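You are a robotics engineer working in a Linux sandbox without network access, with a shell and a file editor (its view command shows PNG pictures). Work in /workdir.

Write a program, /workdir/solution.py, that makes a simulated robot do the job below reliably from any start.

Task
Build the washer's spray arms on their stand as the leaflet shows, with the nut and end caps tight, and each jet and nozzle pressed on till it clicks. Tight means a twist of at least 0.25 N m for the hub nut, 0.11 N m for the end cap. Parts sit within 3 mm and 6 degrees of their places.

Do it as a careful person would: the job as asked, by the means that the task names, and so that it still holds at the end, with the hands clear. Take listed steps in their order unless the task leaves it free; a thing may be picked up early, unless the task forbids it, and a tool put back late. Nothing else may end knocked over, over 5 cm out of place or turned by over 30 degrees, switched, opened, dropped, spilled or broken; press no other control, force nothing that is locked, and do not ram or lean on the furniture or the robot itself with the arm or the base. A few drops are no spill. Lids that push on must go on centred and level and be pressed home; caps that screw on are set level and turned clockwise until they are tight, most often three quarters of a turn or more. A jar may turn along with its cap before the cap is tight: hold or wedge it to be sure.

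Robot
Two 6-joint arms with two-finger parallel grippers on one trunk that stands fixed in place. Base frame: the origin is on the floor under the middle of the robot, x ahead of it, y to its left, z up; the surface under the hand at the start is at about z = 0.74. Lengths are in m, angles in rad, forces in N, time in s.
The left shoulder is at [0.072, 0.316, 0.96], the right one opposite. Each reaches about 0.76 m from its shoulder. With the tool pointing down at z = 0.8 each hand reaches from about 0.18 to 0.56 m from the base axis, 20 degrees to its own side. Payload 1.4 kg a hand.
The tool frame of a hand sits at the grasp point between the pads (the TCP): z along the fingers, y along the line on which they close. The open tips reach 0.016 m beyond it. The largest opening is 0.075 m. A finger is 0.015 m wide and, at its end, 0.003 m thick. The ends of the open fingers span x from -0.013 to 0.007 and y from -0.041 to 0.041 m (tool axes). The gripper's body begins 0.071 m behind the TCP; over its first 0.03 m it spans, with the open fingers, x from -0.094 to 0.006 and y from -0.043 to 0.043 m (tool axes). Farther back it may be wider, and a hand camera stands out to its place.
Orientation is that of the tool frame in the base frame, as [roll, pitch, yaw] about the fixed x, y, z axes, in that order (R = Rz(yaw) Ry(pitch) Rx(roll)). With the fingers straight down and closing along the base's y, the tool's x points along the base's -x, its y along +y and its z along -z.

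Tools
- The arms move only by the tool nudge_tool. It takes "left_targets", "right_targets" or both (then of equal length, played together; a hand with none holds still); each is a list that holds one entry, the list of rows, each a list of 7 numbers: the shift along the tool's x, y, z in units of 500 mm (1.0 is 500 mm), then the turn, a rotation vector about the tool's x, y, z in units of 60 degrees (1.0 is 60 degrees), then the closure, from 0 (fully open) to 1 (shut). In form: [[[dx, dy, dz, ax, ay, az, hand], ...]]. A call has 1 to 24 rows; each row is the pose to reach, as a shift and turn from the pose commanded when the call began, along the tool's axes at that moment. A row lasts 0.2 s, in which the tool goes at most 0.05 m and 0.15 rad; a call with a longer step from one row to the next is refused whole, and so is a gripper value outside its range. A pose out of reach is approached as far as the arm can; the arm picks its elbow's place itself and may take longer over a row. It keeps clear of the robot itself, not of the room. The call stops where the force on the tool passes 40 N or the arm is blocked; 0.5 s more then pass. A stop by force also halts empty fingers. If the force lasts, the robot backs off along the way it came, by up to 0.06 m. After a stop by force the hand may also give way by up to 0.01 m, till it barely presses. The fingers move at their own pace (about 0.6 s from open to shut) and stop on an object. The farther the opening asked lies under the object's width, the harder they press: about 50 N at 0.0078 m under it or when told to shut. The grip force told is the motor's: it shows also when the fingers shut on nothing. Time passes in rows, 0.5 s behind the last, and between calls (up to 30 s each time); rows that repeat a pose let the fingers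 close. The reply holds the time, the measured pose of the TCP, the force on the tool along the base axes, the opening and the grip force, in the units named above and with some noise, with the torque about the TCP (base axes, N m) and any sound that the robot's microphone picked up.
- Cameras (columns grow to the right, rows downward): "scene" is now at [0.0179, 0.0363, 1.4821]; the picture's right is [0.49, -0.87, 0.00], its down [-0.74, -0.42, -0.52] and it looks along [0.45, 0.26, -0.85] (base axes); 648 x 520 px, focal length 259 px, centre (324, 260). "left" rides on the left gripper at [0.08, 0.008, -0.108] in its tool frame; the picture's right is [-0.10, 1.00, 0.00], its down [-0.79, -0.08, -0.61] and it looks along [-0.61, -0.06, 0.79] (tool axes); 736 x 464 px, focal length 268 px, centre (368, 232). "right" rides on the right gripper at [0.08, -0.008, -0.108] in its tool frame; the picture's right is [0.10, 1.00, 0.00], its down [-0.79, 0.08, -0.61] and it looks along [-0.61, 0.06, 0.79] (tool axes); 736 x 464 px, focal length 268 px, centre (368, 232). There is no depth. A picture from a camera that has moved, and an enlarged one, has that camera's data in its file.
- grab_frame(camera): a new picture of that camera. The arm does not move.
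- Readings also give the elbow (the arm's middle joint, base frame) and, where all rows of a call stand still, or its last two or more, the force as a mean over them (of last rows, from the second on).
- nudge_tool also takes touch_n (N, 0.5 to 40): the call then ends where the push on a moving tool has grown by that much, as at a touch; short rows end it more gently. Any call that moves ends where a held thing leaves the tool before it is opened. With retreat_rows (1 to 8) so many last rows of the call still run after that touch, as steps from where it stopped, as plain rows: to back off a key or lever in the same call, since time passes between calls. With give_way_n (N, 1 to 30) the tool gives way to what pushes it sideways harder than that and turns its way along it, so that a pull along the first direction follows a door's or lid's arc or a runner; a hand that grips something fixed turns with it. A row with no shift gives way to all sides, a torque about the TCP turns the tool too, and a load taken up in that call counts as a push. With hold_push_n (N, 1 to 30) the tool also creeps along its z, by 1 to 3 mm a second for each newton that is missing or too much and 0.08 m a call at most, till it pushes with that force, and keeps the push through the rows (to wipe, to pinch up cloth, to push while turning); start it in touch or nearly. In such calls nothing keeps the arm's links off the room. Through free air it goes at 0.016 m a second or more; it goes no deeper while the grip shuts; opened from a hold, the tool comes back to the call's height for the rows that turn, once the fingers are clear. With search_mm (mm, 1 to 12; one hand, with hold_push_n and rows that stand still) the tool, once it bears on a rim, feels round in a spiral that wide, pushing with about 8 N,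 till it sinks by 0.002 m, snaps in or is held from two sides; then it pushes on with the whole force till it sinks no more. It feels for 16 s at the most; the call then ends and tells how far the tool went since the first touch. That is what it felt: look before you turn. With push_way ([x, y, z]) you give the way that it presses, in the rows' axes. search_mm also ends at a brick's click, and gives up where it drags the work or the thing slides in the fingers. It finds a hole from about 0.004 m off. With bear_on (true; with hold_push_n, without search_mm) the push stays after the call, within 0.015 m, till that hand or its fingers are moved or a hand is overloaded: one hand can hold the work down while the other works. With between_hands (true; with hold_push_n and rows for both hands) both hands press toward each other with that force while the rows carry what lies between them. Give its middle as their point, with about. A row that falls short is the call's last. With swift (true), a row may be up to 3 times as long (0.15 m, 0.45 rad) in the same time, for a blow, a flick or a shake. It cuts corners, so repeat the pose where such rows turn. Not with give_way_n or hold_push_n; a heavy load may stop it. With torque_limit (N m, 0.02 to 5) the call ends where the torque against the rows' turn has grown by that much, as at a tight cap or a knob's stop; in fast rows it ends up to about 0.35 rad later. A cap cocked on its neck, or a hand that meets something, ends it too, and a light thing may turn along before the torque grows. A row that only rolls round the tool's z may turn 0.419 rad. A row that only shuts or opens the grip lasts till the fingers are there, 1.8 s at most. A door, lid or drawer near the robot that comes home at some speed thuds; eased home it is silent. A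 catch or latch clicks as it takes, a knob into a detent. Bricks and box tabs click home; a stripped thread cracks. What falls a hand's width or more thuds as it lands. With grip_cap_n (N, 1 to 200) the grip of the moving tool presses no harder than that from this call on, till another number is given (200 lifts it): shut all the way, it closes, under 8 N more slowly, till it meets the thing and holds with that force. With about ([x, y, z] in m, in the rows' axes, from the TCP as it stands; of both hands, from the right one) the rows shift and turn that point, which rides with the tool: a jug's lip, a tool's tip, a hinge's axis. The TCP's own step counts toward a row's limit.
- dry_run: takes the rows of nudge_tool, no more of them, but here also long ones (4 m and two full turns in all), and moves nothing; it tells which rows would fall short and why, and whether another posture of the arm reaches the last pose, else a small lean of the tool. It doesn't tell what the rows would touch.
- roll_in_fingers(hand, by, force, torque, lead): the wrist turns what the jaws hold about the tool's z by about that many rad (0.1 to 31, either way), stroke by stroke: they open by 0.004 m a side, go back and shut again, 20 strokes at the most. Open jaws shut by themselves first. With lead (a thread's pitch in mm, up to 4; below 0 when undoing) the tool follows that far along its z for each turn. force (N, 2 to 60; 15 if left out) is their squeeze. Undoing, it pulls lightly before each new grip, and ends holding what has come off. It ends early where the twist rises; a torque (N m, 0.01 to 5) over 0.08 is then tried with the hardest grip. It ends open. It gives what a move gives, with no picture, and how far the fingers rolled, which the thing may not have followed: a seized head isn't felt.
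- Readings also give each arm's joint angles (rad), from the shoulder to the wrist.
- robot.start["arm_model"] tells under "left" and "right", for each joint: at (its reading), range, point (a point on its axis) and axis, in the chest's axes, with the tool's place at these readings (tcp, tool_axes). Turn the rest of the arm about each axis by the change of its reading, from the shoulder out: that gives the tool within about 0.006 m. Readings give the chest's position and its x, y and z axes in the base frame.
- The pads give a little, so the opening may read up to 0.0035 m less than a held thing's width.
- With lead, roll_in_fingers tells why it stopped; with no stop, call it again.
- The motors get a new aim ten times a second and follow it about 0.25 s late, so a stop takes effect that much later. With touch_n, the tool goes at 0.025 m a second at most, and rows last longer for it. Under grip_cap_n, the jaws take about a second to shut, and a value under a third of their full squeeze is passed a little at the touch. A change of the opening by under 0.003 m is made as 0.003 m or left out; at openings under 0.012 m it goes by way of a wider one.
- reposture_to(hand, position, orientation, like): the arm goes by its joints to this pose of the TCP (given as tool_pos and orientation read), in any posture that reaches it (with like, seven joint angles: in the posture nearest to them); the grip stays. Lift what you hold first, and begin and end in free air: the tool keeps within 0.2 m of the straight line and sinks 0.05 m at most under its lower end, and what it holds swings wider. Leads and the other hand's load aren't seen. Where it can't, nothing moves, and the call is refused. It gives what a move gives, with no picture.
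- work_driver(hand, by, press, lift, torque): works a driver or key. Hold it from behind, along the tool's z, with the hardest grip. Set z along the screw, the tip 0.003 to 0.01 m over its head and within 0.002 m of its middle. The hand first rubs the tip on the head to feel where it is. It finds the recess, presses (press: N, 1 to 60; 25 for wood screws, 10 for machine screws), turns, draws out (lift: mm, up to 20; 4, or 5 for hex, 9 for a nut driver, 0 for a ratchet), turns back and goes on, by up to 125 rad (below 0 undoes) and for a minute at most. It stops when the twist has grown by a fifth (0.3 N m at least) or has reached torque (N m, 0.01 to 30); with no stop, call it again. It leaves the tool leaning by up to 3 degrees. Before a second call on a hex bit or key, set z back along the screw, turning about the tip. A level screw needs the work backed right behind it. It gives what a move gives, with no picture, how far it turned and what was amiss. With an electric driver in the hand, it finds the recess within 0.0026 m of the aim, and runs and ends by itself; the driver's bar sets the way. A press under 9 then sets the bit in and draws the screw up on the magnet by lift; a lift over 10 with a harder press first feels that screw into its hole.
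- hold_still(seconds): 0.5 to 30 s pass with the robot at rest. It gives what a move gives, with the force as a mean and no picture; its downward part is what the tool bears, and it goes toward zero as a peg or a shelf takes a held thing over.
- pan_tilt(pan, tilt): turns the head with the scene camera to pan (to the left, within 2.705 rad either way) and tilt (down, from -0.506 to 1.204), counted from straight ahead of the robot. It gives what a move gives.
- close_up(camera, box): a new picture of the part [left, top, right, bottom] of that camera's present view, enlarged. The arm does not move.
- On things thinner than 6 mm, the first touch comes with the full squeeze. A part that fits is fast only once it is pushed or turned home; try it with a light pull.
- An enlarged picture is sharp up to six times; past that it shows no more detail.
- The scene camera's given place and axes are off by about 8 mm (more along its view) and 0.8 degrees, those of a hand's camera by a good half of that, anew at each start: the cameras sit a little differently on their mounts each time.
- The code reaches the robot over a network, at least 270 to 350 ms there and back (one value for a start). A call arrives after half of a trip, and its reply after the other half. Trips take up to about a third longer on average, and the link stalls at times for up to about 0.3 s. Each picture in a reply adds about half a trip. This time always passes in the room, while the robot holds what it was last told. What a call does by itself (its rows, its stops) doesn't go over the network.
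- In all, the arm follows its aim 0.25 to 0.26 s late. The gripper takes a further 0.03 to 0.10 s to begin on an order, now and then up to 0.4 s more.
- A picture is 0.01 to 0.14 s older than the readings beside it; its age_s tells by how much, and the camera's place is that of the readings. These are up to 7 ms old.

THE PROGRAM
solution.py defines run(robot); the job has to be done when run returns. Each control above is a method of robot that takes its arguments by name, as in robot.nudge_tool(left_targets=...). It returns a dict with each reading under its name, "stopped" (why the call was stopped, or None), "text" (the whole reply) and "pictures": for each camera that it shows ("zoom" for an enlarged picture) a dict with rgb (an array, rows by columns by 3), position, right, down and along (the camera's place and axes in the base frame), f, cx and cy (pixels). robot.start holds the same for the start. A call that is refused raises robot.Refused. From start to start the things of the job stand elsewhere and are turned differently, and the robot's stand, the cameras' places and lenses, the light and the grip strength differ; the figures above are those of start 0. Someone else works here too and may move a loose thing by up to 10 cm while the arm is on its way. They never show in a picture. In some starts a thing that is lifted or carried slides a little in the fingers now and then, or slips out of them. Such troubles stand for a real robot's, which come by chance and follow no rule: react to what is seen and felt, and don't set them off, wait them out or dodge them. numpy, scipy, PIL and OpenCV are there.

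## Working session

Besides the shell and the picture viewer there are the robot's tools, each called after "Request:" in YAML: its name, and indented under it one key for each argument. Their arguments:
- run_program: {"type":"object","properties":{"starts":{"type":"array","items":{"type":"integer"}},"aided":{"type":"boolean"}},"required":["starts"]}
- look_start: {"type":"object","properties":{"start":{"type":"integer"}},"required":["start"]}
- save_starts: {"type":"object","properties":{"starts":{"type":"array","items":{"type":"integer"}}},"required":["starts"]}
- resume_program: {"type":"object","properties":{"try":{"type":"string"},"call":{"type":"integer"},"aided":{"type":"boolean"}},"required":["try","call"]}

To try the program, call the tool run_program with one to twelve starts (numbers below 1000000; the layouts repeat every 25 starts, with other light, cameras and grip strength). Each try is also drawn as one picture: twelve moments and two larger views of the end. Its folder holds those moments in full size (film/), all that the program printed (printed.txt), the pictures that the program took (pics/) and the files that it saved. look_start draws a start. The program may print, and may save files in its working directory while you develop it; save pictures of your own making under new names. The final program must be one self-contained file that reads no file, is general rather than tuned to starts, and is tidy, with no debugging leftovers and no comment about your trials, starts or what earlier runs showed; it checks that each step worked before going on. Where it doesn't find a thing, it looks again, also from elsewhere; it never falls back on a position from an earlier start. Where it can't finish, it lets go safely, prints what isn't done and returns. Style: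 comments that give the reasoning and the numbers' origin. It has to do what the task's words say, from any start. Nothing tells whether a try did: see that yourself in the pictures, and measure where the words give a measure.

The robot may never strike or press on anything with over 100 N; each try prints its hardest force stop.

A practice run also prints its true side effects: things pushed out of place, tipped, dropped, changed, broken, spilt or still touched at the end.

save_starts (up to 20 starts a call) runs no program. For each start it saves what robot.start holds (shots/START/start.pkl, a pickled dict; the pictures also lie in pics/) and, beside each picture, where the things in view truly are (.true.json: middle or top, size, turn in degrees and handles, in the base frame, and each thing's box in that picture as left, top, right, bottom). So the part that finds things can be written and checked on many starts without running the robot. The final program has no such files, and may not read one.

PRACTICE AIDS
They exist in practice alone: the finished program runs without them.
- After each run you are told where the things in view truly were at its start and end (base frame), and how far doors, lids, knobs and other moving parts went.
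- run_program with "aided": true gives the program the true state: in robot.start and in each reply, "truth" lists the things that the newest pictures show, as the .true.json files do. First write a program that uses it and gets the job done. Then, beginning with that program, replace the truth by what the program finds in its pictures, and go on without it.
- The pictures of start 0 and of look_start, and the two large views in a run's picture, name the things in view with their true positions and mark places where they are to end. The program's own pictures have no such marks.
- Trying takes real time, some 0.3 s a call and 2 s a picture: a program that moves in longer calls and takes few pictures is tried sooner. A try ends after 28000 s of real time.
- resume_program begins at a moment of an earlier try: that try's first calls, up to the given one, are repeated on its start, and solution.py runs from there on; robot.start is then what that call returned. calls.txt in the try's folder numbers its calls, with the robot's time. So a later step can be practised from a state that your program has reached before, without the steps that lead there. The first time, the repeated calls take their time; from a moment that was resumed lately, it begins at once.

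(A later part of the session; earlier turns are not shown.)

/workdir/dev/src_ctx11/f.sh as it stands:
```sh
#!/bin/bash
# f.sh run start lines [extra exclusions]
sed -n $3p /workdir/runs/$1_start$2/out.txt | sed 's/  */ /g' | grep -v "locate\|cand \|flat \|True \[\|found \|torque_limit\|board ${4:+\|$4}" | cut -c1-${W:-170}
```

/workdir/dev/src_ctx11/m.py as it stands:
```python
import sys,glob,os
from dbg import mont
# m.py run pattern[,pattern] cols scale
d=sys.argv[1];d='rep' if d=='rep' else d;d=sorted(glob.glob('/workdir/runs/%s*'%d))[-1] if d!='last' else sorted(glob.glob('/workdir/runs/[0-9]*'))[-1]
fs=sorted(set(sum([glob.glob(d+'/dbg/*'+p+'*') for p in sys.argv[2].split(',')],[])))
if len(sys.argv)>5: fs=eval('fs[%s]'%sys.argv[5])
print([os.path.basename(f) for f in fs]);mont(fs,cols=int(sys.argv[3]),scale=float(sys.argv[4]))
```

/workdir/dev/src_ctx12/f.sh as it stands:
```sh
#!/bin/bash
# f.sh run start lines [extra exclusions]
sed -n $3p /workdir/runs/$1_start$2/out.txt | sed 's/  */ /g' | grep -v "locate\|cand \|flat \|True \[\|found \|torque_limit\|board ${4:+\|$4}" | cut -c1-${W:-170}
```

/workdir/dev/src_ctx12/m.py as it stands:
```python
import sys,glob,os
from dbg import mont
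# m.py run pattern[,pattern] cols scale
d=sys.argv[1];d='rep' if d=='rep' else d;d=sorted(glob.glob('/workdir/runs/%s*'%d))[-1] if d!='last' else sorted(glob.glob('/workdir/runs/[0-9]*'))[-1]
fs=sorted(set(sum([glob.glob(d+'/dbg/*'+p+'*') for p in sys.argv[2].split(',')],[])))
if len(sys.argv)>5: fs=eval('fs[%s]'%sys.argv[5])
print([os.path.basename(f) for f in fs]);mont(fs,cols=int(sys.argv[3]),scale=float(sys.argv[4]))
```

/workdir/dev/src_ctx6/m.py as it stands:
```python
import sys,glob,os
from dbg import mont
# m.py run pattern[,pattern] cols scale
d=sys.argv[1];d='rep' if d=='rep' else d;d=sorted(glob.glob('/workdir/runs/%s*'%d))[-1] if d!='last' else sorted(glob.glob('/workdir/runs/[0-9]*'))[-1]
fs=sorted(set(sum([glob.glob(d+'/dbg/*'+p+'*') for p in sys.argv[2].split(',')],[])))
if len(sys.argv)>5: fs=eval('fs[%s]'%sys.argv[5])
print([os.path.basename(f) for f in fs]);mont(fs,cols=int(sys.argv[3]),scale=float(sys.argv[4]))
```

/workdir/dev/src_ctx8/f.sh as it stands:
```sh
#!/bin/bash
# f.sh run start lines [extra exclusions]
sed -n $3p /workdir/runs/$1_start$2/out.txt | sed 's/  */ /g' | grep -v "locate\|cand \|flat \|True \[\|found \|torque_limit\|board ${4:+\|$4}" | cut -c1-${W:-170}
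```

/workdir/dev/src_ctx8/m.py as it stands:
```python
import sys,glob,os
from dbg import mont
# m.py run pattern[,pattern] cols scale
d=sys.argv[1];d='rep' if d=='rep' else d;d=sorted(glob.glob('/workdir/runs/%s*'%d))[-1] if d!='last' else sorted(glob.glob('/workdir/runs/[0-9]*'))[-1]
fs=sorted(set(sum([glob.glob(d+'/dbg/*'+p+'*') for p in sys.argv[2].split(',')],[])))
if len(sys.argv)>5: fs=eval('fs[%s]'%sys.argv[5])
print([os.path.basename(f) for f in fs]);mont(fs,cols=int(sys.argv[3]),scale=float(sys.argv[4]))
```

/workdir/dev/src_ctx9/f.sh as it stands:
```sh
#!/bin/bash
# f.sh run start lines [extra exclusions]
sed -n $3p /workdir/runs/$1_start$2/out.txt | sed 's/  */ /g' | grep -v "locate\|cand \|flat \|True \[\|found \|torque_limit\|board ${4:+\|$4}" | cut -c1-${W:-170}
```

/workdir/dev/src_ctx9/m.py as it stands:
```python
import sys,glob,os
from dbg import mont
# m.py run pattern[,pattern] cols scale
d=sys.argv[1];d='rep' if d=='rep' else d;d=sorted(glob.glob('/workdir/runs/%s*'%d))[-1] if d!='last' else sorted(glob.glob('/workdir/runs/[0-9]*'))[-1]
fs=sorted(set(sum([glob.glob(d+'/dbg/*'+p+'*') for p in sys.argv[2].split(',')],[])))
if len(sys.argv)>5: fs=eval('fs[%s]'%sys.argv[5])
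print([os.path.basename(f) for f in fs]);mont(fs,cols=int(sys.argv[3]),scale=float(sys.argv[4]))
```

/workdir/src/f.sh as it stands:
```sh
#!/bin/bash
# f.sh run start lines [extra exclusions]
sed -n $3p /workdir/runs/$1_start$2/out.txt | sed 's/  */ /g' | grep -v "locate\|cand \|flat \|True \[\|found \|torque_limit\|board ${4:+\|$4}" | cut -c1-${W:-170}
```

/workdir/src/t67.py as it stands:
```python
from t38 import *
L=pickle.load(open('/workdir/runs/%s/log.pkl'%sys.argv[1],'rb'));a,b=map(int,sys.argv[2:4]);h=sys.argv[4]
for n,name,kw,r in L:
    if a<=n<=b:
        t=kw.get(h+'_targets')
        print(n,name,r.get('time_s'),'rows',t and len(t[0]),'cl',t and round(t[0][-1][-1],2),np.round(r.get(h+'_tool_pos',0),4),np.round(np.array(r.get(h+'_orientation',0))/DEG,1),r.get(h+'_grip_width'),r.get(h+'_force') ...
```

```bash
cd /workdir/src; cat g_find.py; cat e_plan.py
```

```text
from f_cal import *
# ---------------------------------------------------------------- parts seen from close by

class Part:
    """A part at the pose T; `grip` is its pose in the tool while held, `seat` where it was mounted.
    It is `perched` if it stays on top of its seat and has to be taken off again."""

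    def __init__(self, kind, T):
        self.kind, self.T, self.grip, self.seat, self.perched = kind, T, None, None, False

    @property
    def middle(self):
        return middle(self.kind, self.T)


def middle(kind, T):
    return apply(T, [0, 0, kind.height / 2])


def flat(z):
    """A level ground. Grounds are functions that give the height under each point."""
    return lambda X: z


def resting(kind, R, X, ground):
    """The pose with the axes R that has its middle over X and lies on the ground. The ground is
    taken a little inside the part's rim, lest a wall beside it count."""
    T = pose(R, X - R[:, 2] * kind.height / 2)
    P = apply(T, kind.feet)
    return shift(T, (ground(X + (0.7 if kind.round else 1) * (P - X)) - P[:, 2]).max() * UP)


def attitudes(kind, R):
    """The ways that a part may have come to rest: on an end, on its side, on its chamfer, or leaning on an edge."""
    if not kind.round:
        return [rz(heading_of(R[:, 0]) + yaw * DEG) @ rx(roll * DEG) for yaw in (-4, -2, 0, 2, 4) for roll in range(-44, 45, 22)]
    leans = ((0, 1), (22, 8), (65, 8), (90, 24), (120, 16), (158, 8), (180, 1))
    leans = leans[:2 if kind.height < 0.01 else 4] if kind.reversible else leans
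    return [rz(2 * np.pi * k / n) @ ry(lean * DEG) for lean, n in leans for k in range(n)]


def leaning(T):
    """How far a part is from lying square on an end or on its side."""
    return abs((angle_between(T[:3, 2], UP) + np.pi / 4) % (np.pi / 2) - np.pi / 4)


def lowest(kind, T):
    return apply(T, kind.points)[:, 2].min()


def squared(kind, T, ground):
    """Takes the picture's error out of the pose of a part that lies square."""
    if leaning(T) > (6 if kind.round else 2) * DEG:
        return shift(T, max(0, TABLE - lowest(kind, T)) * UP)
    lean = angle_between(T[:3, 2], UP)
    back = rotm(unit(np.cross(UP, T[:3, 2])) * (np.round(lean / (np.pi / 2)) * np.pi / 2 - lean))
    square = resting(kind, back @ T[:3, :3], middle(kind, T), ground)
    return square if abs(square[2, 3] - T[2, 3]) < 0.007 else T


def locate(view, kind, X, ground, reach, turns):
    """The rating and the pose of a part that rests within `reach` of X, turned in one of these ways."""
    grain = max(np.clip(kind.radius / 28, 0.35 * MM, MM), 0.6 * (X - view.eye) @ view.T[:3, 2] / view.f)
    search = Search(view.patch(X, kind.radius + kind.height / 2 + reach, grain), kind.tint, least=0.5 if kind.round else 0.25)
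    view = view.behind(search.patch.hiders)

    def grounded(T):
        for _ in range(2):
            centre = middle(kind, T)
            height = middle(kind, resting(kind, T[:3, :3], centre, ground))[2]
            T = shift(T, view.on_level(view.project(centre), height) - centre)
        return T

    def polished(T):
        # The readings leave the height of the ground uncertain by 3 mm.
        prior = stiffness(np.eye(3), [0.02, 0.02, 0.003], 0.15 if len(turns) > 1 else 0.03)
        T = refine([view], kind.shape, T, T, prior, grain * np.array([5, 3, 2, 1.2]), kind.tint, kind.edge_count)[0]
        return search.map(kind.shape, T, 0, kind.edge_count)[0, 0], T

    # Most parts lie square, so a leaning pose has to fit a little better to be believed.
    worth = lambda fit: fit[0] - 0.05 * (kind.round and leaning(fit[1]) > 8 * DEG)
    tries = sorted((search.best(kind.shape, resting(kind, R, X, ground), reach) for R in turns), key=worth)
    found = [polished(grounded(T)) for _, T in tries[-5:]]
    T = max(found, key=worth)[1]
    if len(turns) > 1:
        # The ways tried lie far apart, so the best one is varied once more.
        nudges = [rotm(9 * DEG * T[:3, :3] @ rz(a)[0]) for a in np.arange(6) * np.pi / 3] if kind.round else [
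            rotm(a * DEG * T[:3, 0]) for a in (-10, 10)]
        found += [polished(pose(R, middle(kind, T)) @ shift(T, -middle(kind, T))) for R in nudges]
    say('      locate', kind.name, [(round(float(f[0]), 2), round(angle_between(f[1][:3, 2], UP) / DEG)) for f in found])  #DBG
    return max(found, key=worth)
from d_arm import *
# ---------------------------------------------------------------- room for the hand

CELL, CORNER, CELLS = 0.002, np.array([-0.3, -1.0]), (700, 1100)
FRONT = 0.165       # of the robot's own body, which overhangs the table up to z = 0.885
TRUNK = ([block(-35, 0, 200, 470, 145)], pose(p=TABLE * UP))
# The robot keeps 8 mm off it by its own readings, which may be another 10 mm out.
NEAR_TRUNK = ([block(-35, 0, 218, 485, 160)], TRUNK[1])


def cells(X):
    return (np.asarray(X)[..., :2] - CORNER) / CELL


class Relief:
    """The height of everything on the table, as a map. All of it stands on the table, so a
    hand that is clear somewhere can also get there from straight above."""

    MARGINS = (0.002, 0.006, 0.012, 0.024)

    def __init__(self, fixed, things):
        self.heights = fixed.copy()
        for shape, T in things:
            for piece in shape:
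                if isinstance(piece, Solid):
                    X = apply(T, piece.points)
                    corners = cv2.convexHull(np.rint(cells(X)[:, ::-1]).astype(np.int32))
                    u, v, w, h = cv2.boundingRect(corners)
                    window = self.heights[max(v, 0):v + h, max(u, 0):u + w]
                    layer = cv2.fillConvexPoly(np.zeros_like(window), corners - [max(u, 0), max(v, 0)],
                                               float(X[:, 2].max())) if window.size else 0
                    np.maximum(window, layer, out=window)
        self.widened = {None: self.heights}

    def height(self, X, margin=None):
        """The highest thing within MARGINS[margin] of each point."""
        if margin not in self.widened:
            size = 2 * round(self.MARGINS[margin] / CELL) + 1
            self.widened[margin] = cv2.dilate(self.heights, cv2.getStructuringElement(cv2.MORPH_ELLIPSE, (size, size)))
        i, j = np.moveaxis(np.clip(np.rint(cells(X)).astype(int), 0, np.array(CELLS) - 1), -1, 0)
        return self.widened[margin][i, j]

    def gap(self, X, margin):
        """The least height of each row of points over it."""
        return (X[..., 2] - self.height(X, margin)).min(-1)


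def finger_points(shut, wide):
    """Points on the fingers' edges while they go from wide to shut: near the tips, and above."""
    points = []
    for z in (16, 11, 5, -2, -10, -20, -31, -42, -52, -62):
        back, front, thick = (np.interp(-z, [-f[0] for f in FINGER], [f[k] for f in FINGER]) for k in (1, 2, 3))
        points += [(x, side * y, z) for x in (back, front) + ((0,) if z == 16 else ()) for side in (1, -1)
                   for y in (shut / MM / 2 + 2, wide / MM / 2 + thick)]
    points = np.array(points) * MM
    return points[points[:, 2] > 0], points[points[:, 2] < 0]


# The palm, the camera on its bar, and the wrist motors, in the tool's axes.
BODY = np.array([(x, y, -68) for x in (-95, -70, -45, -22, 0) for y in (-42, -21, 0, 21, 42)]
                + [(x, y, z) for x, z in ((101, -127), (83, -107), (73, -125)) for y in (-22, 0, 22)]
                + [(x, 0, -120) for x in (15, 35, 55)]
                + [(-44 + 62 * np.cos(a), 62 * np.sin(a), z) for z in (-160, -200)
                   for a in np.arange(12) * np.pi / 6]) * MM


def forearm_points(side, q):
    """Points along the underside of the arm, from the elbow to the wrist."""
    lean, slope = q[..., 1, None], (q[..., 1] + q[..., 2] - KINK)[..., None]
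    along = np.linspace(0, FOREARM, 8)
    r = 0.02 + UPPER_ARM * np.sin(lean) + along * np.sin(slope)
    z = UPPER_ARM * np.cos(lean) + along * np.cos(slope) - 0.06
    return np.stack([r * np.cos(q[..., :1]), r * np.sin(q[..., :1]), z], -1) + shoulder(side)


def cramped(side, q, hand, strictness=1.):
    """Whether points of the hand come within 0.085 m of the axis of the arm's own pedestal or upper
    arm (the robot refuses from about 0.065 m on), or hand or forearm near the other arm or the neck."""
    X = (hand - shoulder(side)) @ rz(q[..., 0])
    pedestal = norm(X[..., :2]) ** 2 + np.maximum(X[..., 2], 0) ** 2
    X = (X - [0.02, 0, 0]) @ ry(q[..., 1])
    upper_arm = norm(X[..., :2]) ** 2 + (X[..., 2] - np.clip(X[..., 2], 0, UPPER_ARM)) ** 2
    X = np.concatenate([hand, forearm_points(side, q)], -2)[..., :2]
    others = np.minimum(norm(X - shoulder(-side)[:2]) / 0.16, norm(X) / 0.13)
    return np.minimum(np.sqrt(np.minimum(pedestal, upper_arm)).min(-1) / 0.085, others.min(-1)) < strictness


def effort(arm, T, relief, shut, wide, upright=True):
    """How awkward each of these poses is for the arm: infinite if out of reach or blocked,
    else growing as the joints near their ends, the hand nears something, or it was stopped there before."""
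    q = arm.roughly(T)
    room = leeway(arm.side, q)
    cost = np.full(len(T), np.inf)
    k = room > 0.1
    T, q, room = T[k], q[k], room[k]
    tips, fingers = (apply(T, points) for points in finger_points(shut, wide))
    body = np.concatenate([apply(T, BODY), forearm_points(arm.side, q)], 1)
    # The tips may brush what the part stands on; the rest has to stay above everything.
    blocked = (relief.gap(tips, 0) < -2.2 * MM) | (relief.gap(fingers, 0) < 2 * MM) | (relief.gap(body, 2) < 2 * MM)
    blocked |= cramped(arm.side, q, body[:, :len(BODY)])
    near = (1.0 * (relief.gap(tips, 1) < -2.2 * MM) + 1.0 * (relief.gap(fingers, 1) < 4 * MM)
            + 0.3 * (relief.gap(fingers, 2) < 4 * MM) + 0.7 * (relief.gap(body, 3) < 10 * MM))
    for P in arm.stops:
        near += 3 * ((norm((T - P)[:, :2, 3]) < 0.06) & (angle_between(T[:, :3, 0], P[:3, 0]) < 0.5))
    cost[k] = np.where(blocked, np.inf, 0.2 / room + near + 3 * upright * T[:, 2, 1] ** 2)
    return cost


def in_sight(relief, eyes, X):
    """Whether nothing stands between each eye and the point X, or between the eye and each point."""
    rays = unit(eyes - X)[:, None] * np.arange(0.03, 0.17, 0.004)[:, None]
    return relief.gap(X[..., None, :] + rays, 1) > 0


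def raised(arm, T, by, way=UP):
    """The pose that much higher, drawn in toward the shoulder as far as the reach demands."""
    inward = unit((shoulder(arm.side) - T[:3, 3]) * [1, 1, 0])
    options = shift(T, by * (way + np.linspace(0, 1, 11)[:, None] * inward))
    room = leeway(arm.side, arm.roughly(options))
    enough = room >= min(0.15, leeway(arm.side, arm.roughly(T)), room.max()) - 1e-9
    return options[np.argmax(enough)]


def backed(arm, T, by):
    """As `raised`, but in the plane between the fingers, so that a rolled hand passes the part."""
    return raised(arm, T, by, unit(UP - T[2, 1] * T[:3, 1]))


def within_reach(arm, T, give):
    """A pose at the very end of the reach, drawn in by at most `give` if it is beyond."""
    options = shift(T, np.arange(0, give, MM)[:, None] * unit((shoulder(arm.side) - T[:3, 3]) * [1, 1, 0]))
    inside = leeway(arm.side, arm.roughly(options)) > 0.06
    if not inside.any():
        raise NoWay('the place is beyond the reach of the %s arm' % arm.hand)
    return options[np.argmax(inside)]


def travel(arm, goal, relief, rest=2):
    """Up, across by the joints, and down; as low as is safe, so that a part that slips out
    does not fall far. Close to the shoulder, the hand may have to swing wide."""
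    hand = np.vstack(finger_points(arm.width, arm.width) + (BODY,))
    load = np.zeros((0, 3)) if arm.held is None else apply(arm.held.grip, arm.held.kind.skin)
    start, lifts, ways = arm.T, (0, 0.02, 0.04, 0.07, 0.1, 0.14, 0.19), []
    for bulge, (up, down) in itertools.product((0, 0.3, 0.6), sorted(itertools.product(lifts, lifts), key=sum)):
        a, b = raised(arm, start, up), raised(arm, goal, down)
        ends = arm.roughly(np.array([a, b]))
        if leeway(arm.side, ends).min() < 0.02 or ways and bulge > ways[0][-1]:
            continue
        way = swing(*ends, bulge, 6 + int(np.abs(ends[1] - ends[0]).max() / 0.03))
        T = np.array([arm.true_pose(q, 0) for q in way])
        X = np.concatenate([apply(T, np.vstack([hand, load])), forearm_points(arm.side, way)], 1)
        free = leeway(arm.side, way).min() >= 0.02 and not cramped(arm.side, way, apply(T, BODY), 0.95)[2:-2].any()
        if free and relief.gap(X[2:-2], 0).min() > 0.004:
            # The full margin cannot be had where the way begins or ends beside something tall.
            close = sum(np.sum(X[..., 2] - relief.height(X, margin) < 0.012) * weight for margin, weight in ((3, 1), (2, 5)))
            ways.append((close, up, down, a, b, bulge))
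            if not close:
                break
    if not ways:
        raise NoWay('no free way for the %s arm' % arm.hand)
    close, up, down, a, b, bulge = min(ways, key=first)
    if close or bulge: say('   narrow way', close, up, down, bulge)  #DBG
    rise = [arm.angles(P) for P in steps(start, a, 0.03, 0.1)] if up else [arm.q]
    sink = [arm.angles(P) for P in [b] + (steps(b, goal, 0.025, 0.1) if down else [])]
    # The arm runs a quarter second late, so it waits a row at each corner.
    corner = lambda q, lift: [q] * (2 if lift else 1)
    arm.follow(rise + corner(rise[-1], up) + arm.sweep(rise[-1], sink[0], bulge) + corner(sink[0], down) + sink[1:], rest)


# ---------------------------------------------------------------- grips

TILTS = np.arange(-180, 180, 5) * DEG


def grip_pose(kind, tilt):
    """The tool in the part's frame, `tilt` off its axis. The pads are to cover as much of that
    axis as they can while the corners of the tips, 7 mm to each side, keep off whatever the
    part may stand or lie on."""
    sin, cos = np.sin(tilt), np.cos(tilt)
    height = kind.bite + 7 * MM * abs(sin)
    height = kind.height / 2 if abs(cos) < 0.2 else height if cos > 0 else kind.height - height
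    deep = np.sign(sin) * min(6.5 * MM * abs(sin) ** 1.5, kind.radius - 1.5 * MM - 7 * MM * abs(cos))
    R = pointing(0, tilt)
    return pose(R, [deep, 0, height] - R @ TIP)


def opening(kind, roomy):
    return min(kind.width + (0.018 if roomy else 0.009), OPEN)


def spin_level(T):
    """A round part turned about its axis so that its y is level."""
    z = T[:3, 2]
    y = unit(np.cross(UP, z)) if norm(z[:2]) > 1e-3 else np.array([0., 1, 0])
    return pose(np.c_[np.cross(y, z), y, z], T[:3, 3])


def stances(arm, kind, T, relief, extra=None):
    """For each tilt of the grip: the least effort of holding the part where it is at T, the
    tool's pose for it, and whether the fingers may open wide there."""
    turns = np.arange(0, 360, 15) * DEG if kind.round else np.array([0, np.pi])
    grips = np.array([grip_pose(kind, tilt) for tilt in TILTS])
    P = (spin_level(T) if kind.round else T) @ pose(rz(turns))[None] @ grips[:, None]
    cost = np.full((2,) + P.shape[:2], np.inf)
    k = (P[..., 2, 2] < -np.cos(66 * DEG)) & (np.abs(P[..., 2, 1]) < (0.5 if kind.round else 0.8))
    k &= (np.abs(TILTS) <= kind.most_tilt + 1e-6)[:, None]
    if k.any():
        more = 0 if extra is None else extra(arm, P[k])
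        for roomy in (0, 1):
            cost[roomy][k] = effort(arm, P[k], relief, kind.width, opening(kind, roomy)) + more + 0.6 * (1 - roomy)
    spin, rows = cost.min(0).argmin(1), np.arange(len(TILTS))
    return cost.min(0)[rows, spin], P[rows, spin], cost[:, rows, spin].argmin(0)


def viewpoints(arm, X, relief, distance=0.2):
    """Poses from which the hand's camera sees X past the fingertips, the best first."""
    toward = heading_of(X - shoulder(arm.side))
    heading, tilt, far = (a.ravel() for a in np.meshgrid(np.arange(-90, 91, 15) * DEG, np.arange(-15, 50, 10) * DEG,
                                                         distance * np.array([1, 1.2, 1.5, 2])))
    R = pointing(toward + heading, tilt)
    sight = R @ arm.lens[:3, :3] @ unit(np.array([0, -0.36, 1]))
    T = pose(R, X - sight * far[:, None] - R @ arm.lens[:3, 3])
    cost = effort(arm, T, relief, OPEN, OPEN) + 3 * far / distance + 3 * sight[:, 2] + 0.2 * np.abs(heading)
    cost += 3 * np.maximum(0, 0.35 - angle_between(sight, -UP))      # a slant shows which end is up
    low = relief.gap(apply(T, np.vstack(finger_points(OPEN, OPEN) + (BODY,))), 3) < 0.025
    cost[low | ~in_sight(relief, apply(T, [arm.lens[:3, 3]])[:, 0], X)] = np.inf
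    return [T[i] for i in np.argsort(cost) if np.isfinite(cost[i])]
```

```bash
cd /workdir/src; W=200 ./f.sh 041 43 '405,435'; echo ...; W=200 ./f.sh 041 43 '515,527'; echo ...;  W=200 ./f.sh 041 43 '610,622'; echo ...; W=200 ./f.sh 041 43 '700,720'; echo; echo ==30; W=200 ./f.sh 041 30 '300,308';  W=200 ./f.sh 041 30 '388,400'; W=200 ./f.sh 041 30 '478,495'
```

```text
 inspect rinse arm 0.68 [-0.4 3.1 -3. ] [-0.0011 0.0048 1. ] ground 0.7548
 plan rinse arm 8.7 right tilts [15, 15] roomy 1 1 to (array([ 0.3 , -0.22, 0.74]), array([0., 0., 1.]))
 hover rinse arm 0.66 [ 1.2 -2.4 -2.6 -0.3 -0.1 -0.1]
 settle [ 1.9 0.3 0. 0.1 -0.4 -0.3] [ 0. 0. -0.47 0. 0. 0. ]
 settle [-1.9 -0.6 0. -0. 0. -0.2] [0. 0. 0.48 0. 0. 0. ]
 settled [ 0. -0. 0. 0.1 -0.2 -0.2] high 10.0
 dip 10.0 -> [1.5 0.4 5.3] [-1.3, -0.9, 3.5]
 dip 5.3 -> [-1.6 -0.6 -2.6] [-3.2, 0.0, 2.8]
 shut 0.0436 49.8 [-1.8 -0.6 -3.2 -0.2 0.6 0.2]
 grip rinse arm 0.49 0.86 change [-1.1 -0.2 -2.2 -0.3 0.4 -0. ] middle [-3.3 -0.3 8.9] width 0.0436
 grip rinse arm 0.74 0.9 change [-0.3 0.7 1.8 0.1 -0.4 -0.2] middle [-3.5 0.4 10.7] width 0.0436
 dip 8.1 -> [-6.9 -2.9 0.7] [-1.4, -0.1, 3.1]
 put [-6.5 -2.7 0.8 -0.6 1.8 -0. ]
 inspect rinse arm 0.56 [-1.2 -1.2 -3.2] [ 0.0323 -0.0171 0.9993] ground 0.736
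 plan rinse arm 5.2 left tilts [30, 30] roomy 1 1 to None
 hover rinse arm 0.65 [ 4.9 1.7 -2.5 -0.6 -1.2 0. ]
 settle [ 5.2 1.7 0. -0.3 -0.4 -0. ] [ 0. 0. 0. 0. -1.64 0.34]
 settle [ 4.6 1.3 0. -0.4 -0.2 -0.1] [ 0. 0. 0. 0. -1.4 0.47]
 settled [-0.6 0.2 0. -0.8 1.4 0.1] high 9.2
 dip 9.2 -> [ 2.1 -3.2 8.3] [-6.4, 10.9, 3.2]
 dip 8.3 -> [ 2. -3.1 8. ] [-2.8, 6.9, 5.8]
 shut 0.0617 0.1 [ 1.6 -3.1 8.1 0. -1.9 -0.1]
SETBACK the fingers missed the rinse arm [('fill', 2496), ('fetch', 2442), ('pick', 1654)]
=== checkpoint setback call 239 t 515
 truth [('arm stand', [0.388, 0.087, 0.802], 0), ('bearing ring', [0.388, 0.088, 0.784], 0), ('wash arm', [0.388, 0.086, 0.804], 0), ('arm spacer', [0.387, 0.086, 0.818], 0), ('rinse arm', [0.298, -0.
...
 inspect rinse arm 0.61 [-0.6 2.5 -3.4] [ 0.0245 -0.0185 0.9995] ground 0.7355
 plan rinse arm 9.4 left tilts [35, 35] roomy 0 1 to None
 hover rinse arm 0.6 [ 4.6 1. -1.1 -0.2 0.1 -0.1]
 settle [ 4.3 -0.7 0. -0.7 -0.5 0.2] [ 0. 0. -0.69 0. -1.1 0. ]
 settled [ 0.1 0.8 0. -0.6 0.3 0. ] high 17.0
 dip 11.0 -> [ 1.8 -3.6 3.5] [-8.9, 15.4, 2.4]
 settled [-0.2 0.7 0. -0.6 0.4 0. ] high 9.5
 dip 9.5 -> [ 1.9 -3.4 8.8] [-7.9, 15.6, 3.9]
 dip 8.8 -> [ 2.1 -3.2 8.6] [-4.1, 8.7, 5.6]
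 shut 0.0528 0.2 [ 1.9 -3.2 8.6 -0.1 -0.8 0. ]
SETBACK the fingers missed the rinse arm [('fill', 2496), ('fetch', 2442), ('pick', 1654)]
=== checkpoint setback call 265 t 572
...
 plan rinse arm 10.9 left tilts [33, 35] roomy 0 1 to (array([0.3 , 0.62, 0.74]), array([0., 0., 1.]))
 hover rinse arm 0.38 [ 6.4 9.1 -0.4 -0.4 0. 0.2]
 settle [ 4.6 -0.7 0. -0.5 -0.7 0.1] [ 0. 0. -0.68 0. -1.12 0.35]
 settle [ 0.6 1.2 0. -0.4 0.4 0. ] [ 0. 0. 0. 0. -0.43 -0.8 ]
 settle [-1.1 0.3 0. -0.8 0.5 -1. ] [0. 0. 0. 0. 0.31 0. ]
 settle [-1.2 0.2 0. -0.8 0.6 -1. ] [0. 0. 0. 0. 0.37 0. ]
 settled [ 0.2 0.7 0. -0.7 0.2 -0.9] high 9.6
 dip 9.6 -> [ 0.3 -1. 2.7] [-4.2, 7.9, 1.3]
 dip 2.7 -> [ 0.3 -1.1 2.3] [0.7, -0.7, 1.7]
 shut 0.0 36.9 [ 1.2 -2.8 2.4 0.1 -0.5 0.9]
SETBACK the fingers missed the rinse arm [('fill', 2496), ('fetch', 2442), ('pick', 1654)]
=== checkpoint setback call 294 t 632
...
 inspect rinse arm 0.62 [-0.6 2.7 -3.4] [ 0.0225 -0.0139 0.9996] ground 0.7357
 plan rinse arm 8.4 left tilts [30, 30] roomy 1 1 to None
 hover rinse arm 0.66 [ 4.3 -0.2 -1.1 -0.3 0.4 -0.2]
 settle [ 4.4 -1. 0. -0.7 -0.4 0.1] [ 0. 0. -0.72 0. -1.05 0.29]
 settle [-1. 1.5 0. -0.5 0.7 -0.2] [0. 0. 0.62 0. 0. 0. ]
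 settle [-0.3 -3.3 0. -1. 0.4 -0.3] [ 0. 0. -1.01 0. 0.54 0. ]
 settled [ 0.8 0.9 0. -0.4 0.2 -0. ] high 14.9
 dip 14.9 -> [ 0.4 -3.1 7. ] [-2.7, 6.2, 1.8]
 dip 7.0 -> [-0.9 0.1 -2.1] [-2.7, 8.3, 2.7]
 shut 0.0436 50.0 [-1.1 -0.5 -1.9 0.5 -0.1 0.1]
 grip rinse arm 0.62 0.79 change [-3.1 -0.1 0.8 0.2 0.5 0.1] middle [-2.5 -0.1 12.9] width 0.0436
 guide [0.69] [0.81] [-0.1 0.5 -1.1 0. 0.1 -0.1] sd [0.1 0.1 0.1 0.2 0.2 0.1]
 post 0.71 [ 0.2 0.3 -0. 0. -0. -0.2]
 grip rinse arm 0.64 0.65 change [ 0. 0. 0. 0. -0. 0.] middle [-2.5 -0.1 12.9] width 0.0436
 settle [ 2.9 -2.2 0. -0.8 -1.1 -0.1] [ 0. 0. -0.78 0. 0. -0.3 ]
 settled [ 0.7 -0.4 0. -0.6 -1.2 -0.4] high 11.4

==30
 mounted spacer 0.93 0.83 [ 0.8 0.5 -0.8 0.3 -0. 0.2] [0.92 0.92 0.92 0.9 0.82 0.75 0.67 0.61 0.58 0.52 0.46 0.38 0.3 0.23 0.21 0.19 0.17]
=== checkpoint spacer call 200 t 432
---- seat 3 rinse arm
 inspect rinse arm 0.57 [-0.3 2.2 -0.3] [0.0015 0.6778 0.7352] ground 0.7409
 blocker None
SETBACK no hand can get at the rinse arm [('fill', 2496), ('fetch', 2439), ('get_at', 2425)]
=== checkpoint setback call 202 t 438
 inspect rinse arm 0.51 [ 3.8 -4.7 -1.1] [0.0262 0.7086 0.7051] ground 0.7458
 plan rinse arm 5.8 left tilts [47, 15] roomy 1 1 to None
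 hover rinse arm 0.44 [-5.4 11.9 -2.5 0.6 1.1 -0.5]
 settle [ 0.8 1.6 0. 0.1 -0.5 -0. ] [ 0. 0. 0. 0. -0.31 1.22]
 settled [-0.4 0.7 0. -0.3 0.5 0.6] high 5.1
 dip 5.1 -> [ 1.2 -1.1 2.3] [-4.0, 2.9, 3.1]
 dip 2.3 -> [ 1.2 -1. 2.1] [-0.8, 1.1, 2.9]
 shut 0.0065 59.1 [ 0.6 3.2 -6.3 1.1 -0.2 -0.2]
SETBACK the fingers missed the rinse arm [('fill', 2496), ('fetch', 2442), ('pick', 1654)]
=== checkpoint setback call 226 t 493
 inspect rinse arm 0.63 [ 2.1 0.7 -3.7] [-0.0084 0.5407 0.8412] ground 0.736
 plan rinse arm 7.0 left tilts [36, 15] roomy 0 1 to None
 hover rinse arm 0.64 [-2.3 -0.2 -2. 0.7 0.6 0.5]
 settle [ 2.7 -1.2 0. -0.2 -0.5 0.1] [ 0. 0. -1. 0. 0. 0.25]
 settled [ 0.3 -0.1 0. -0.2 0. 0.4] high 10.1
 dip 10.1 -> [ 0.6 -0.3 2.9] [-4.0, 3.3, 2.6]
 dip 2.9 -> [ 1. -0.6 2.6] [1.6, 0.0, 3.1]
 shut 0.0435 59.1 [ 0.8 -0.6 2. 0. -0.4 -0.4]
 grip rinse arm 0.61 0.8 change [-0.6 -0.3 0.3 0.9 0. 0.2] middle [ 1. -0.2 15.1] width 0.0435
 guide [0.7] [0.87] [ 0.7 0.2 -0.2 0.3 0.2 0.1] sd [0.1 0.1 0.1 0.2 0.1 0.1]
 post 0.97 [ 0.5 -0. 0.2 -0. 0. -0.1]
 grip rinse arm 0.72 0.87 change [ 0.6 0.1 -0.3 1.1 0.6 -0.4] middle [ 1.5 0. 14.8] width 0.0435
 settle [ 4.2 -1.4 0. -0.7 -1.4 0.3] [ 0. 0. -0.83 0. 0. 0.72]
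```

```bash
cd /workdir/src; ls ../runs/041_start43/dbg | grep rinse; ls ../runs/041_start30/dbg | grep rinse; cat c_parts.py
```

```text
0207_072_inspect_rinse_arm_0.68.jpg
0210_074_hover_rinse_arm_0.66.jpg
0218_076_grip_rinse_arm_0.49.jpg
0220_078_grip_rinse_arm_0.74.jpg
0226_080_inspect_rinse_arm_0.56.jpg
0232_082_hover_rinse_arm_0.65.jpg
0252_085_inspect_rinse_arm_0.61.jpg
0258_087_hover_rinse_arm_0.60.jpg
0278_090_inspect_rinse_arm_0.58.jpg
0284_092_hover_rinse_arm_0.38.jpg
0307_095_inspect_rinse_arm_0.62.jpg
0313_097_hover_rinse_arm_0.66.jpg
0322_099_grip_rinse_arm_0.62.jpg
0326_105_grip_rinse_arm_0.64.jpg
0338_115_mounted_rinse_arm_0.67.jpg
0202_072_inspect_rinse_arm_0.57.jpg
0214_075_inspect_rinse_arm_0.51.jpg
0219_077_hover_rinse_arm_0.44.jpg
0238_080_inspect_rinse_arm_0.63.jpg
0244_082_hover_rinse_arm_0.64.jpg
0251_084_grip_rinse_arm_0.61.jpg
0255_090_grip_rinse_arm_0.72.jpg
0268_100_mounted_rinse_arm_0.75.jpg
from b_vis import *
# ---------------------------------------------------------------- the kit
# Sizes are in mm, as measured in close-ups. A part's origin is the middle of its underside,
# z is its axis, and x runs along an arm or along the stand's plate.

class Kind:
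    def __init__(self, name, shape, width, height, bite, tint=None, length=None, kg=0.):
        self.name, self.shape, self.tint, self.kg = name, shape, tint, kg
        self.width, self.height = width * MM, height * MM     # where the fingers take it
        self.bite = bite * MM                                 # fingertips above its underside
        self.round = length is None
        self.radius = (width if self.round else length) / 2 * MM
        self.most_tilt = np.pi if self.round else 35 * DEG     # past that the camera meets an arm's end
        self.reversible = name in ('bearing ring', 'spacer', 'thrust washer')
        self.convincing = 0.62 if self.round else 0.38      # a rating that chance edges do not reach
        self.lookalike = {'bearing ring': 0.22, 'thrust washer': 0.14, 'hub nut': 0.06, 'end cap': 0.03}.get(name, 0)
        self.edge_count = 240 if self.round else 800
        self.points = np.vstack([piece.points for piece in shape])
        along = np.linspace(-1, 1, 15) * self.radius
        self.skin = self.points[::3] if self.round else np.array(
            [(x, y * self.width / 2, z * self.height) for x in along for y in (-1, 1) for z in (0, 1)])
        self.feet = self.points if self.round else np.vstack([self.points, np.outer(np.linspace(-1, 1, 41), [self.radius, 0, 0])])


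def blade(root, root_width, tip, tip_width, corner, height, side):
    """One wing of a spray arm: tapered, with round corners, its edges filleted by 3 mm."""
    a, layers = np.linspace(0, np.pi / 2, 5), []
    for z, inset in ((0, 3), (0.9, 0.9), (3, 0), (height - 3, 0), (height - 0.9, 0.9), (height, 3)):
        r, w = corner - inset, root_width / 2 - inset
        half = np.vstack([np.c_[tip - corner + r * np.cos(a), tip_width / 2 - corner + r * np.sin(a), np.full(len(a), z)],
                          [root, w, z]])
        layers += [half, half * [1, -1, 1]]
    return Solid(np.vstack(layers) * [side, 1, 1] * MM, crease=2, weight=0.4)


def spout(x, r, bore, foot, top):
    """A nipple or a threaded neck on an arm, chamfered by 1 mm."""
    return [lathe((r, foot), (r, top - 1.05), (r - 1.05, top), x=x, n=20), Rim(circle(bore, top, x, 20), weight=3)]


def plug(r):
    """A jet or a nozzle: a chamfered top with a small bore, a groove, and the socket underneath."""
    return [lathe((r, 0), (r, 14.6), (r - 2, 18), crease=0.7), Rim(circle(1.75, 18, n=16)),
            Rim(circle(r, 9), 0, 1, False), Rim(circle(r - 2.9 if r > 9 else r - 2.3, 0), -1, 1)]


def hoop(r, bore, height):
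    return [lathe((r, 0), (r, height)), Rim(circle(bore, height), 1, 1, False), Rim(circle(bore, 0), -1, 1, False)]


JET_X, NECK_X, NOZZLE_X = (-97.9, -51.8, 51.8, 97.9), (-152, 152), (-119.1, -62.6, 62.6, 119.1)
BLUE, RED, GREEN, GOLD, DARK = (-.6, 0, .6), (.6, -.3, -.3), (-.6, .9, -.3), (.4, .2, -.6), (-1 / 3,) * 3

STAND = Kind('stand', [
    stack(oblong(100, 70, 3.5, 15), oblong(100, 70, 13.2, 15), oblong(99, 69, 14.2, 14), crease=2),
    lathe((25.2, 14.2), (25.2, 39.4)),
    stack(oblong(14, 9, 40), oblong(14, 9, 97.3), oblong(11.6, 6.6, 101.4), crease=1.2),
    lathe((4.9, 101.4), (4.9, 121), (3.6, 123), n=20, crease=2)], 18, 101, 44, length=245)
RING = Kind('bearing ring', hoop(26, 18, 8.6), 52, 8.6, 0.)
SPACER = Kind('spacer', hoop(23, 18, 19), 46, 19, 4., GREEN)
WASHER = Kind('thrust washer', hoop(18, 5.7, 4), 36, 4, -1.5, GOLD)
NUT = Kind('hub nut', [lathe((19.15, 6), (19.15, 18.7), (18, 20)), lathe((10, 0), (10, 6)),
                       Rim(circle(5.4, 20), 1, 3, False), Rim(circle(5.4, 0), -1, 3, False)], 38, 20, 5.)
CAP = Kind('end cap', [lathe((13.95, 0), (14.2, 2), (14.2, 15.5), (12.95, 18.9), crease=0.8),
                       Rim(circle(10.5, 0), -1, weight=1)], 28, 19, 4.)
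JET = Kind('jet', plug(9.5), 19, 18, 3.5, BLUE)
NOZZLE = Kind('nozzle', plug(7.5), 15, 18, 3.5, RED)
WASH_ARM = Kind('wash arm', sum(
    [spout(x, 5.05, 2.4, 20, 27.8) for x in JET_X] + [spout(x, 9.1, 6, 20, 29.9) for x in NECK_X],
    [stack(oblong(24, 24, 0), oblong(24, 24, 20)), Rim(oblong(14.5, 9.6, 20), blind=False),
     blade(24, 38, 170, 31, 13, 20, 1), blade(24, 38, 170, 31, 13, 20, -1)]), 48, 20, 4., length=340, kg=0.3)
RINSE_ARM = Kind('rinse arm', sum(
    [spout(x, 4.1, 1.9, 14, 21.9) for x in NOZZLE_X],
    [stack(oblong(22, 22, 0), oblong(22, 22, 14)), Rim(oblong(9.6, 14.6, 14), blind=False),
     blade(22, 24.2, 135, 19.7, 7, 14, 1), blade(22, 24.2, 135, 19.7, 7, 14, -1)]), 44, 14, 2.5, length=270, kg=0.15)


def block(x, y, a, b, top, corner=0):
    return Solid(np.vstack([oblong(a, b, z, corner) for z in (0, top)]) + [x * MM, y * MM, 0], crease=2)


# The parts lie on and round two boards, left and right of the stand; x points toward the leaflet.
BOARD = [block(0, 0, 175, 110, 8, 12)]
BOARD_Y = (0.305, -0.305)
RESTS = ([block(x, -75, 4, 25, 18) for x in (-110, 110)],
         [block(x, 75, 4, 25, 18) for x in (-85, 85)] + [block(-40, -55, 9, 9, 18, 8)])
PEGS = ([block(x, -10, 4, 4, 13) for x in (-135, -75, -15, 45)] + [block(x, 55, 7, 7, 12, 6) for x in (-135, -70)],
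        [block(x, 15, 3, 3, 13) for x in (-135, -75, -15, 45)] + [block(-40, -55, 4, 4, 24)])
LEAFLET = [block(270, 0, 75, 213, 310)]     # stands behind the gap between the boards
```

```bash
cd /workdir/src; python t67.py 041_start43 224 239 left 'rinse arm' | cut -c1-230; python m.py 041_start43 0226_080,0232_082,0252_085,0258_087,0278_090,0284_092 3 0.7
```

```text
224 nudge_tool 483.6 rows None cl None [0.3172 0.2994 1.3676] [29.5 89.  28.8] 0.0657 [-0.2, 0.3, -0.3] None [] 
225 nudge_tool 487.1 rows None cl None [0.3172 0.2994 1.3677] [29.4 89.  28.7] 0.0657 [0.2, -0.1, -0.3] None [] 
226 close_up None rows None cl None 0 0.0 None None None [] [([0.289, -0.231, 0.751], 0)]
227 nudge_tool 489.6 rows 1 cl 0.17 [0.3172 0.2998 1.3678] [29.9 88.9 29.2] 0.0617 [-0.4, -1.9, -0.5] None [] 
228 nudge_tool 493.8 rows None cl None [0.3172 0.2999 1.3678] [30.  88.9 29.3] 0.0617 [-0.5, -1.3, 0.4] None [] 
229 reposture_to 494.8 rows None cl None [0.3172 0.2997 1.3677] [29.9 88.9 29.2] 0.0617 [-0.9, 0.3, -0.2] None [] 
230 nudge_tool 500.6 rows 24 cl 0.17 [ 0.3143 -0.2409  0.8717] [176.8  36.6  71.7] 0.0617 [-6.9, 9.1, -0.5] None [] 
231 nudge_tool 502.4 rows 5 cl 0.17 [ 0.2849 -0.2507  0.8356] [179.3  34.9  68.1] 0.0617 [-5.7, 12.0, -1.0] None [] 
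232 close_up None rows None cl None 0 0.0 None None None [] [([0.289, -0.231, 0.751], 0)]
233 nudge_tool 505.1 rows 6 cl 0.17 [ 0.2761 -0.2529  0.791 ] [177.3  36.1  67.6] 0.0614 [3.9, -7.9, 6.7] None [] 
234 nudge_tool 506.5 rows 3 cl 0.17 [ 0.2768 -0.2526  0.792 ] [177.   35.9  67.4] 0.0614 [1.8, -4.5, 2.9] None [] 
235 nudge_tool 508.0 rows 3 cl 0.17 [ 0.2817 -0.2513  0.791 ] [175.3  34.8  66.4] 0.0617 [-3.8, 5.9, 1.5] None [] 
236 nudge_tool 510.1 rows 6 cl 0.17 [ 0.2815 -0.2514  0.7898] [175.5  34.9  66.5] 0.0617 [-6.4, 10.9, 3.2] None [] 
237 nudge_tool 511.9 rows 5 cl 0.17 [ 0.281  -0.2516  0.7894] [175.5  34.9  66.5] 0.0617 [-2.8, 6.9, 5.8] None [] 
238 nudge_tool 513.0 rows 1 cl 0.17 [ 0.281  -0.2516  0.7894] [175.5  34.9  66.5] 0.0614 [-3.8, 6.8, 7.1] None [] 
239 nudge_tool 515.2 rows 7 cl 0.17 [ 0.2859 -0.2468  0.8374] [175.7  34.5  66.8] 0.0617 [-1.3, 0.3, -4.2] None [] 
['0226_080_inspect_rinse_arm_0.56.jpg', '0232_082_hover_rinse_arm_0.65.jpg', '0252_085_inspect_rinse_arm_0.61.jpg', '0258_087_hover_rinse_arm_0.60.jpg', '0278_090_inspect_rinse_arm_0.58.jpg', '0284_092_hover_rinse_arm_0.38.jpg']
```

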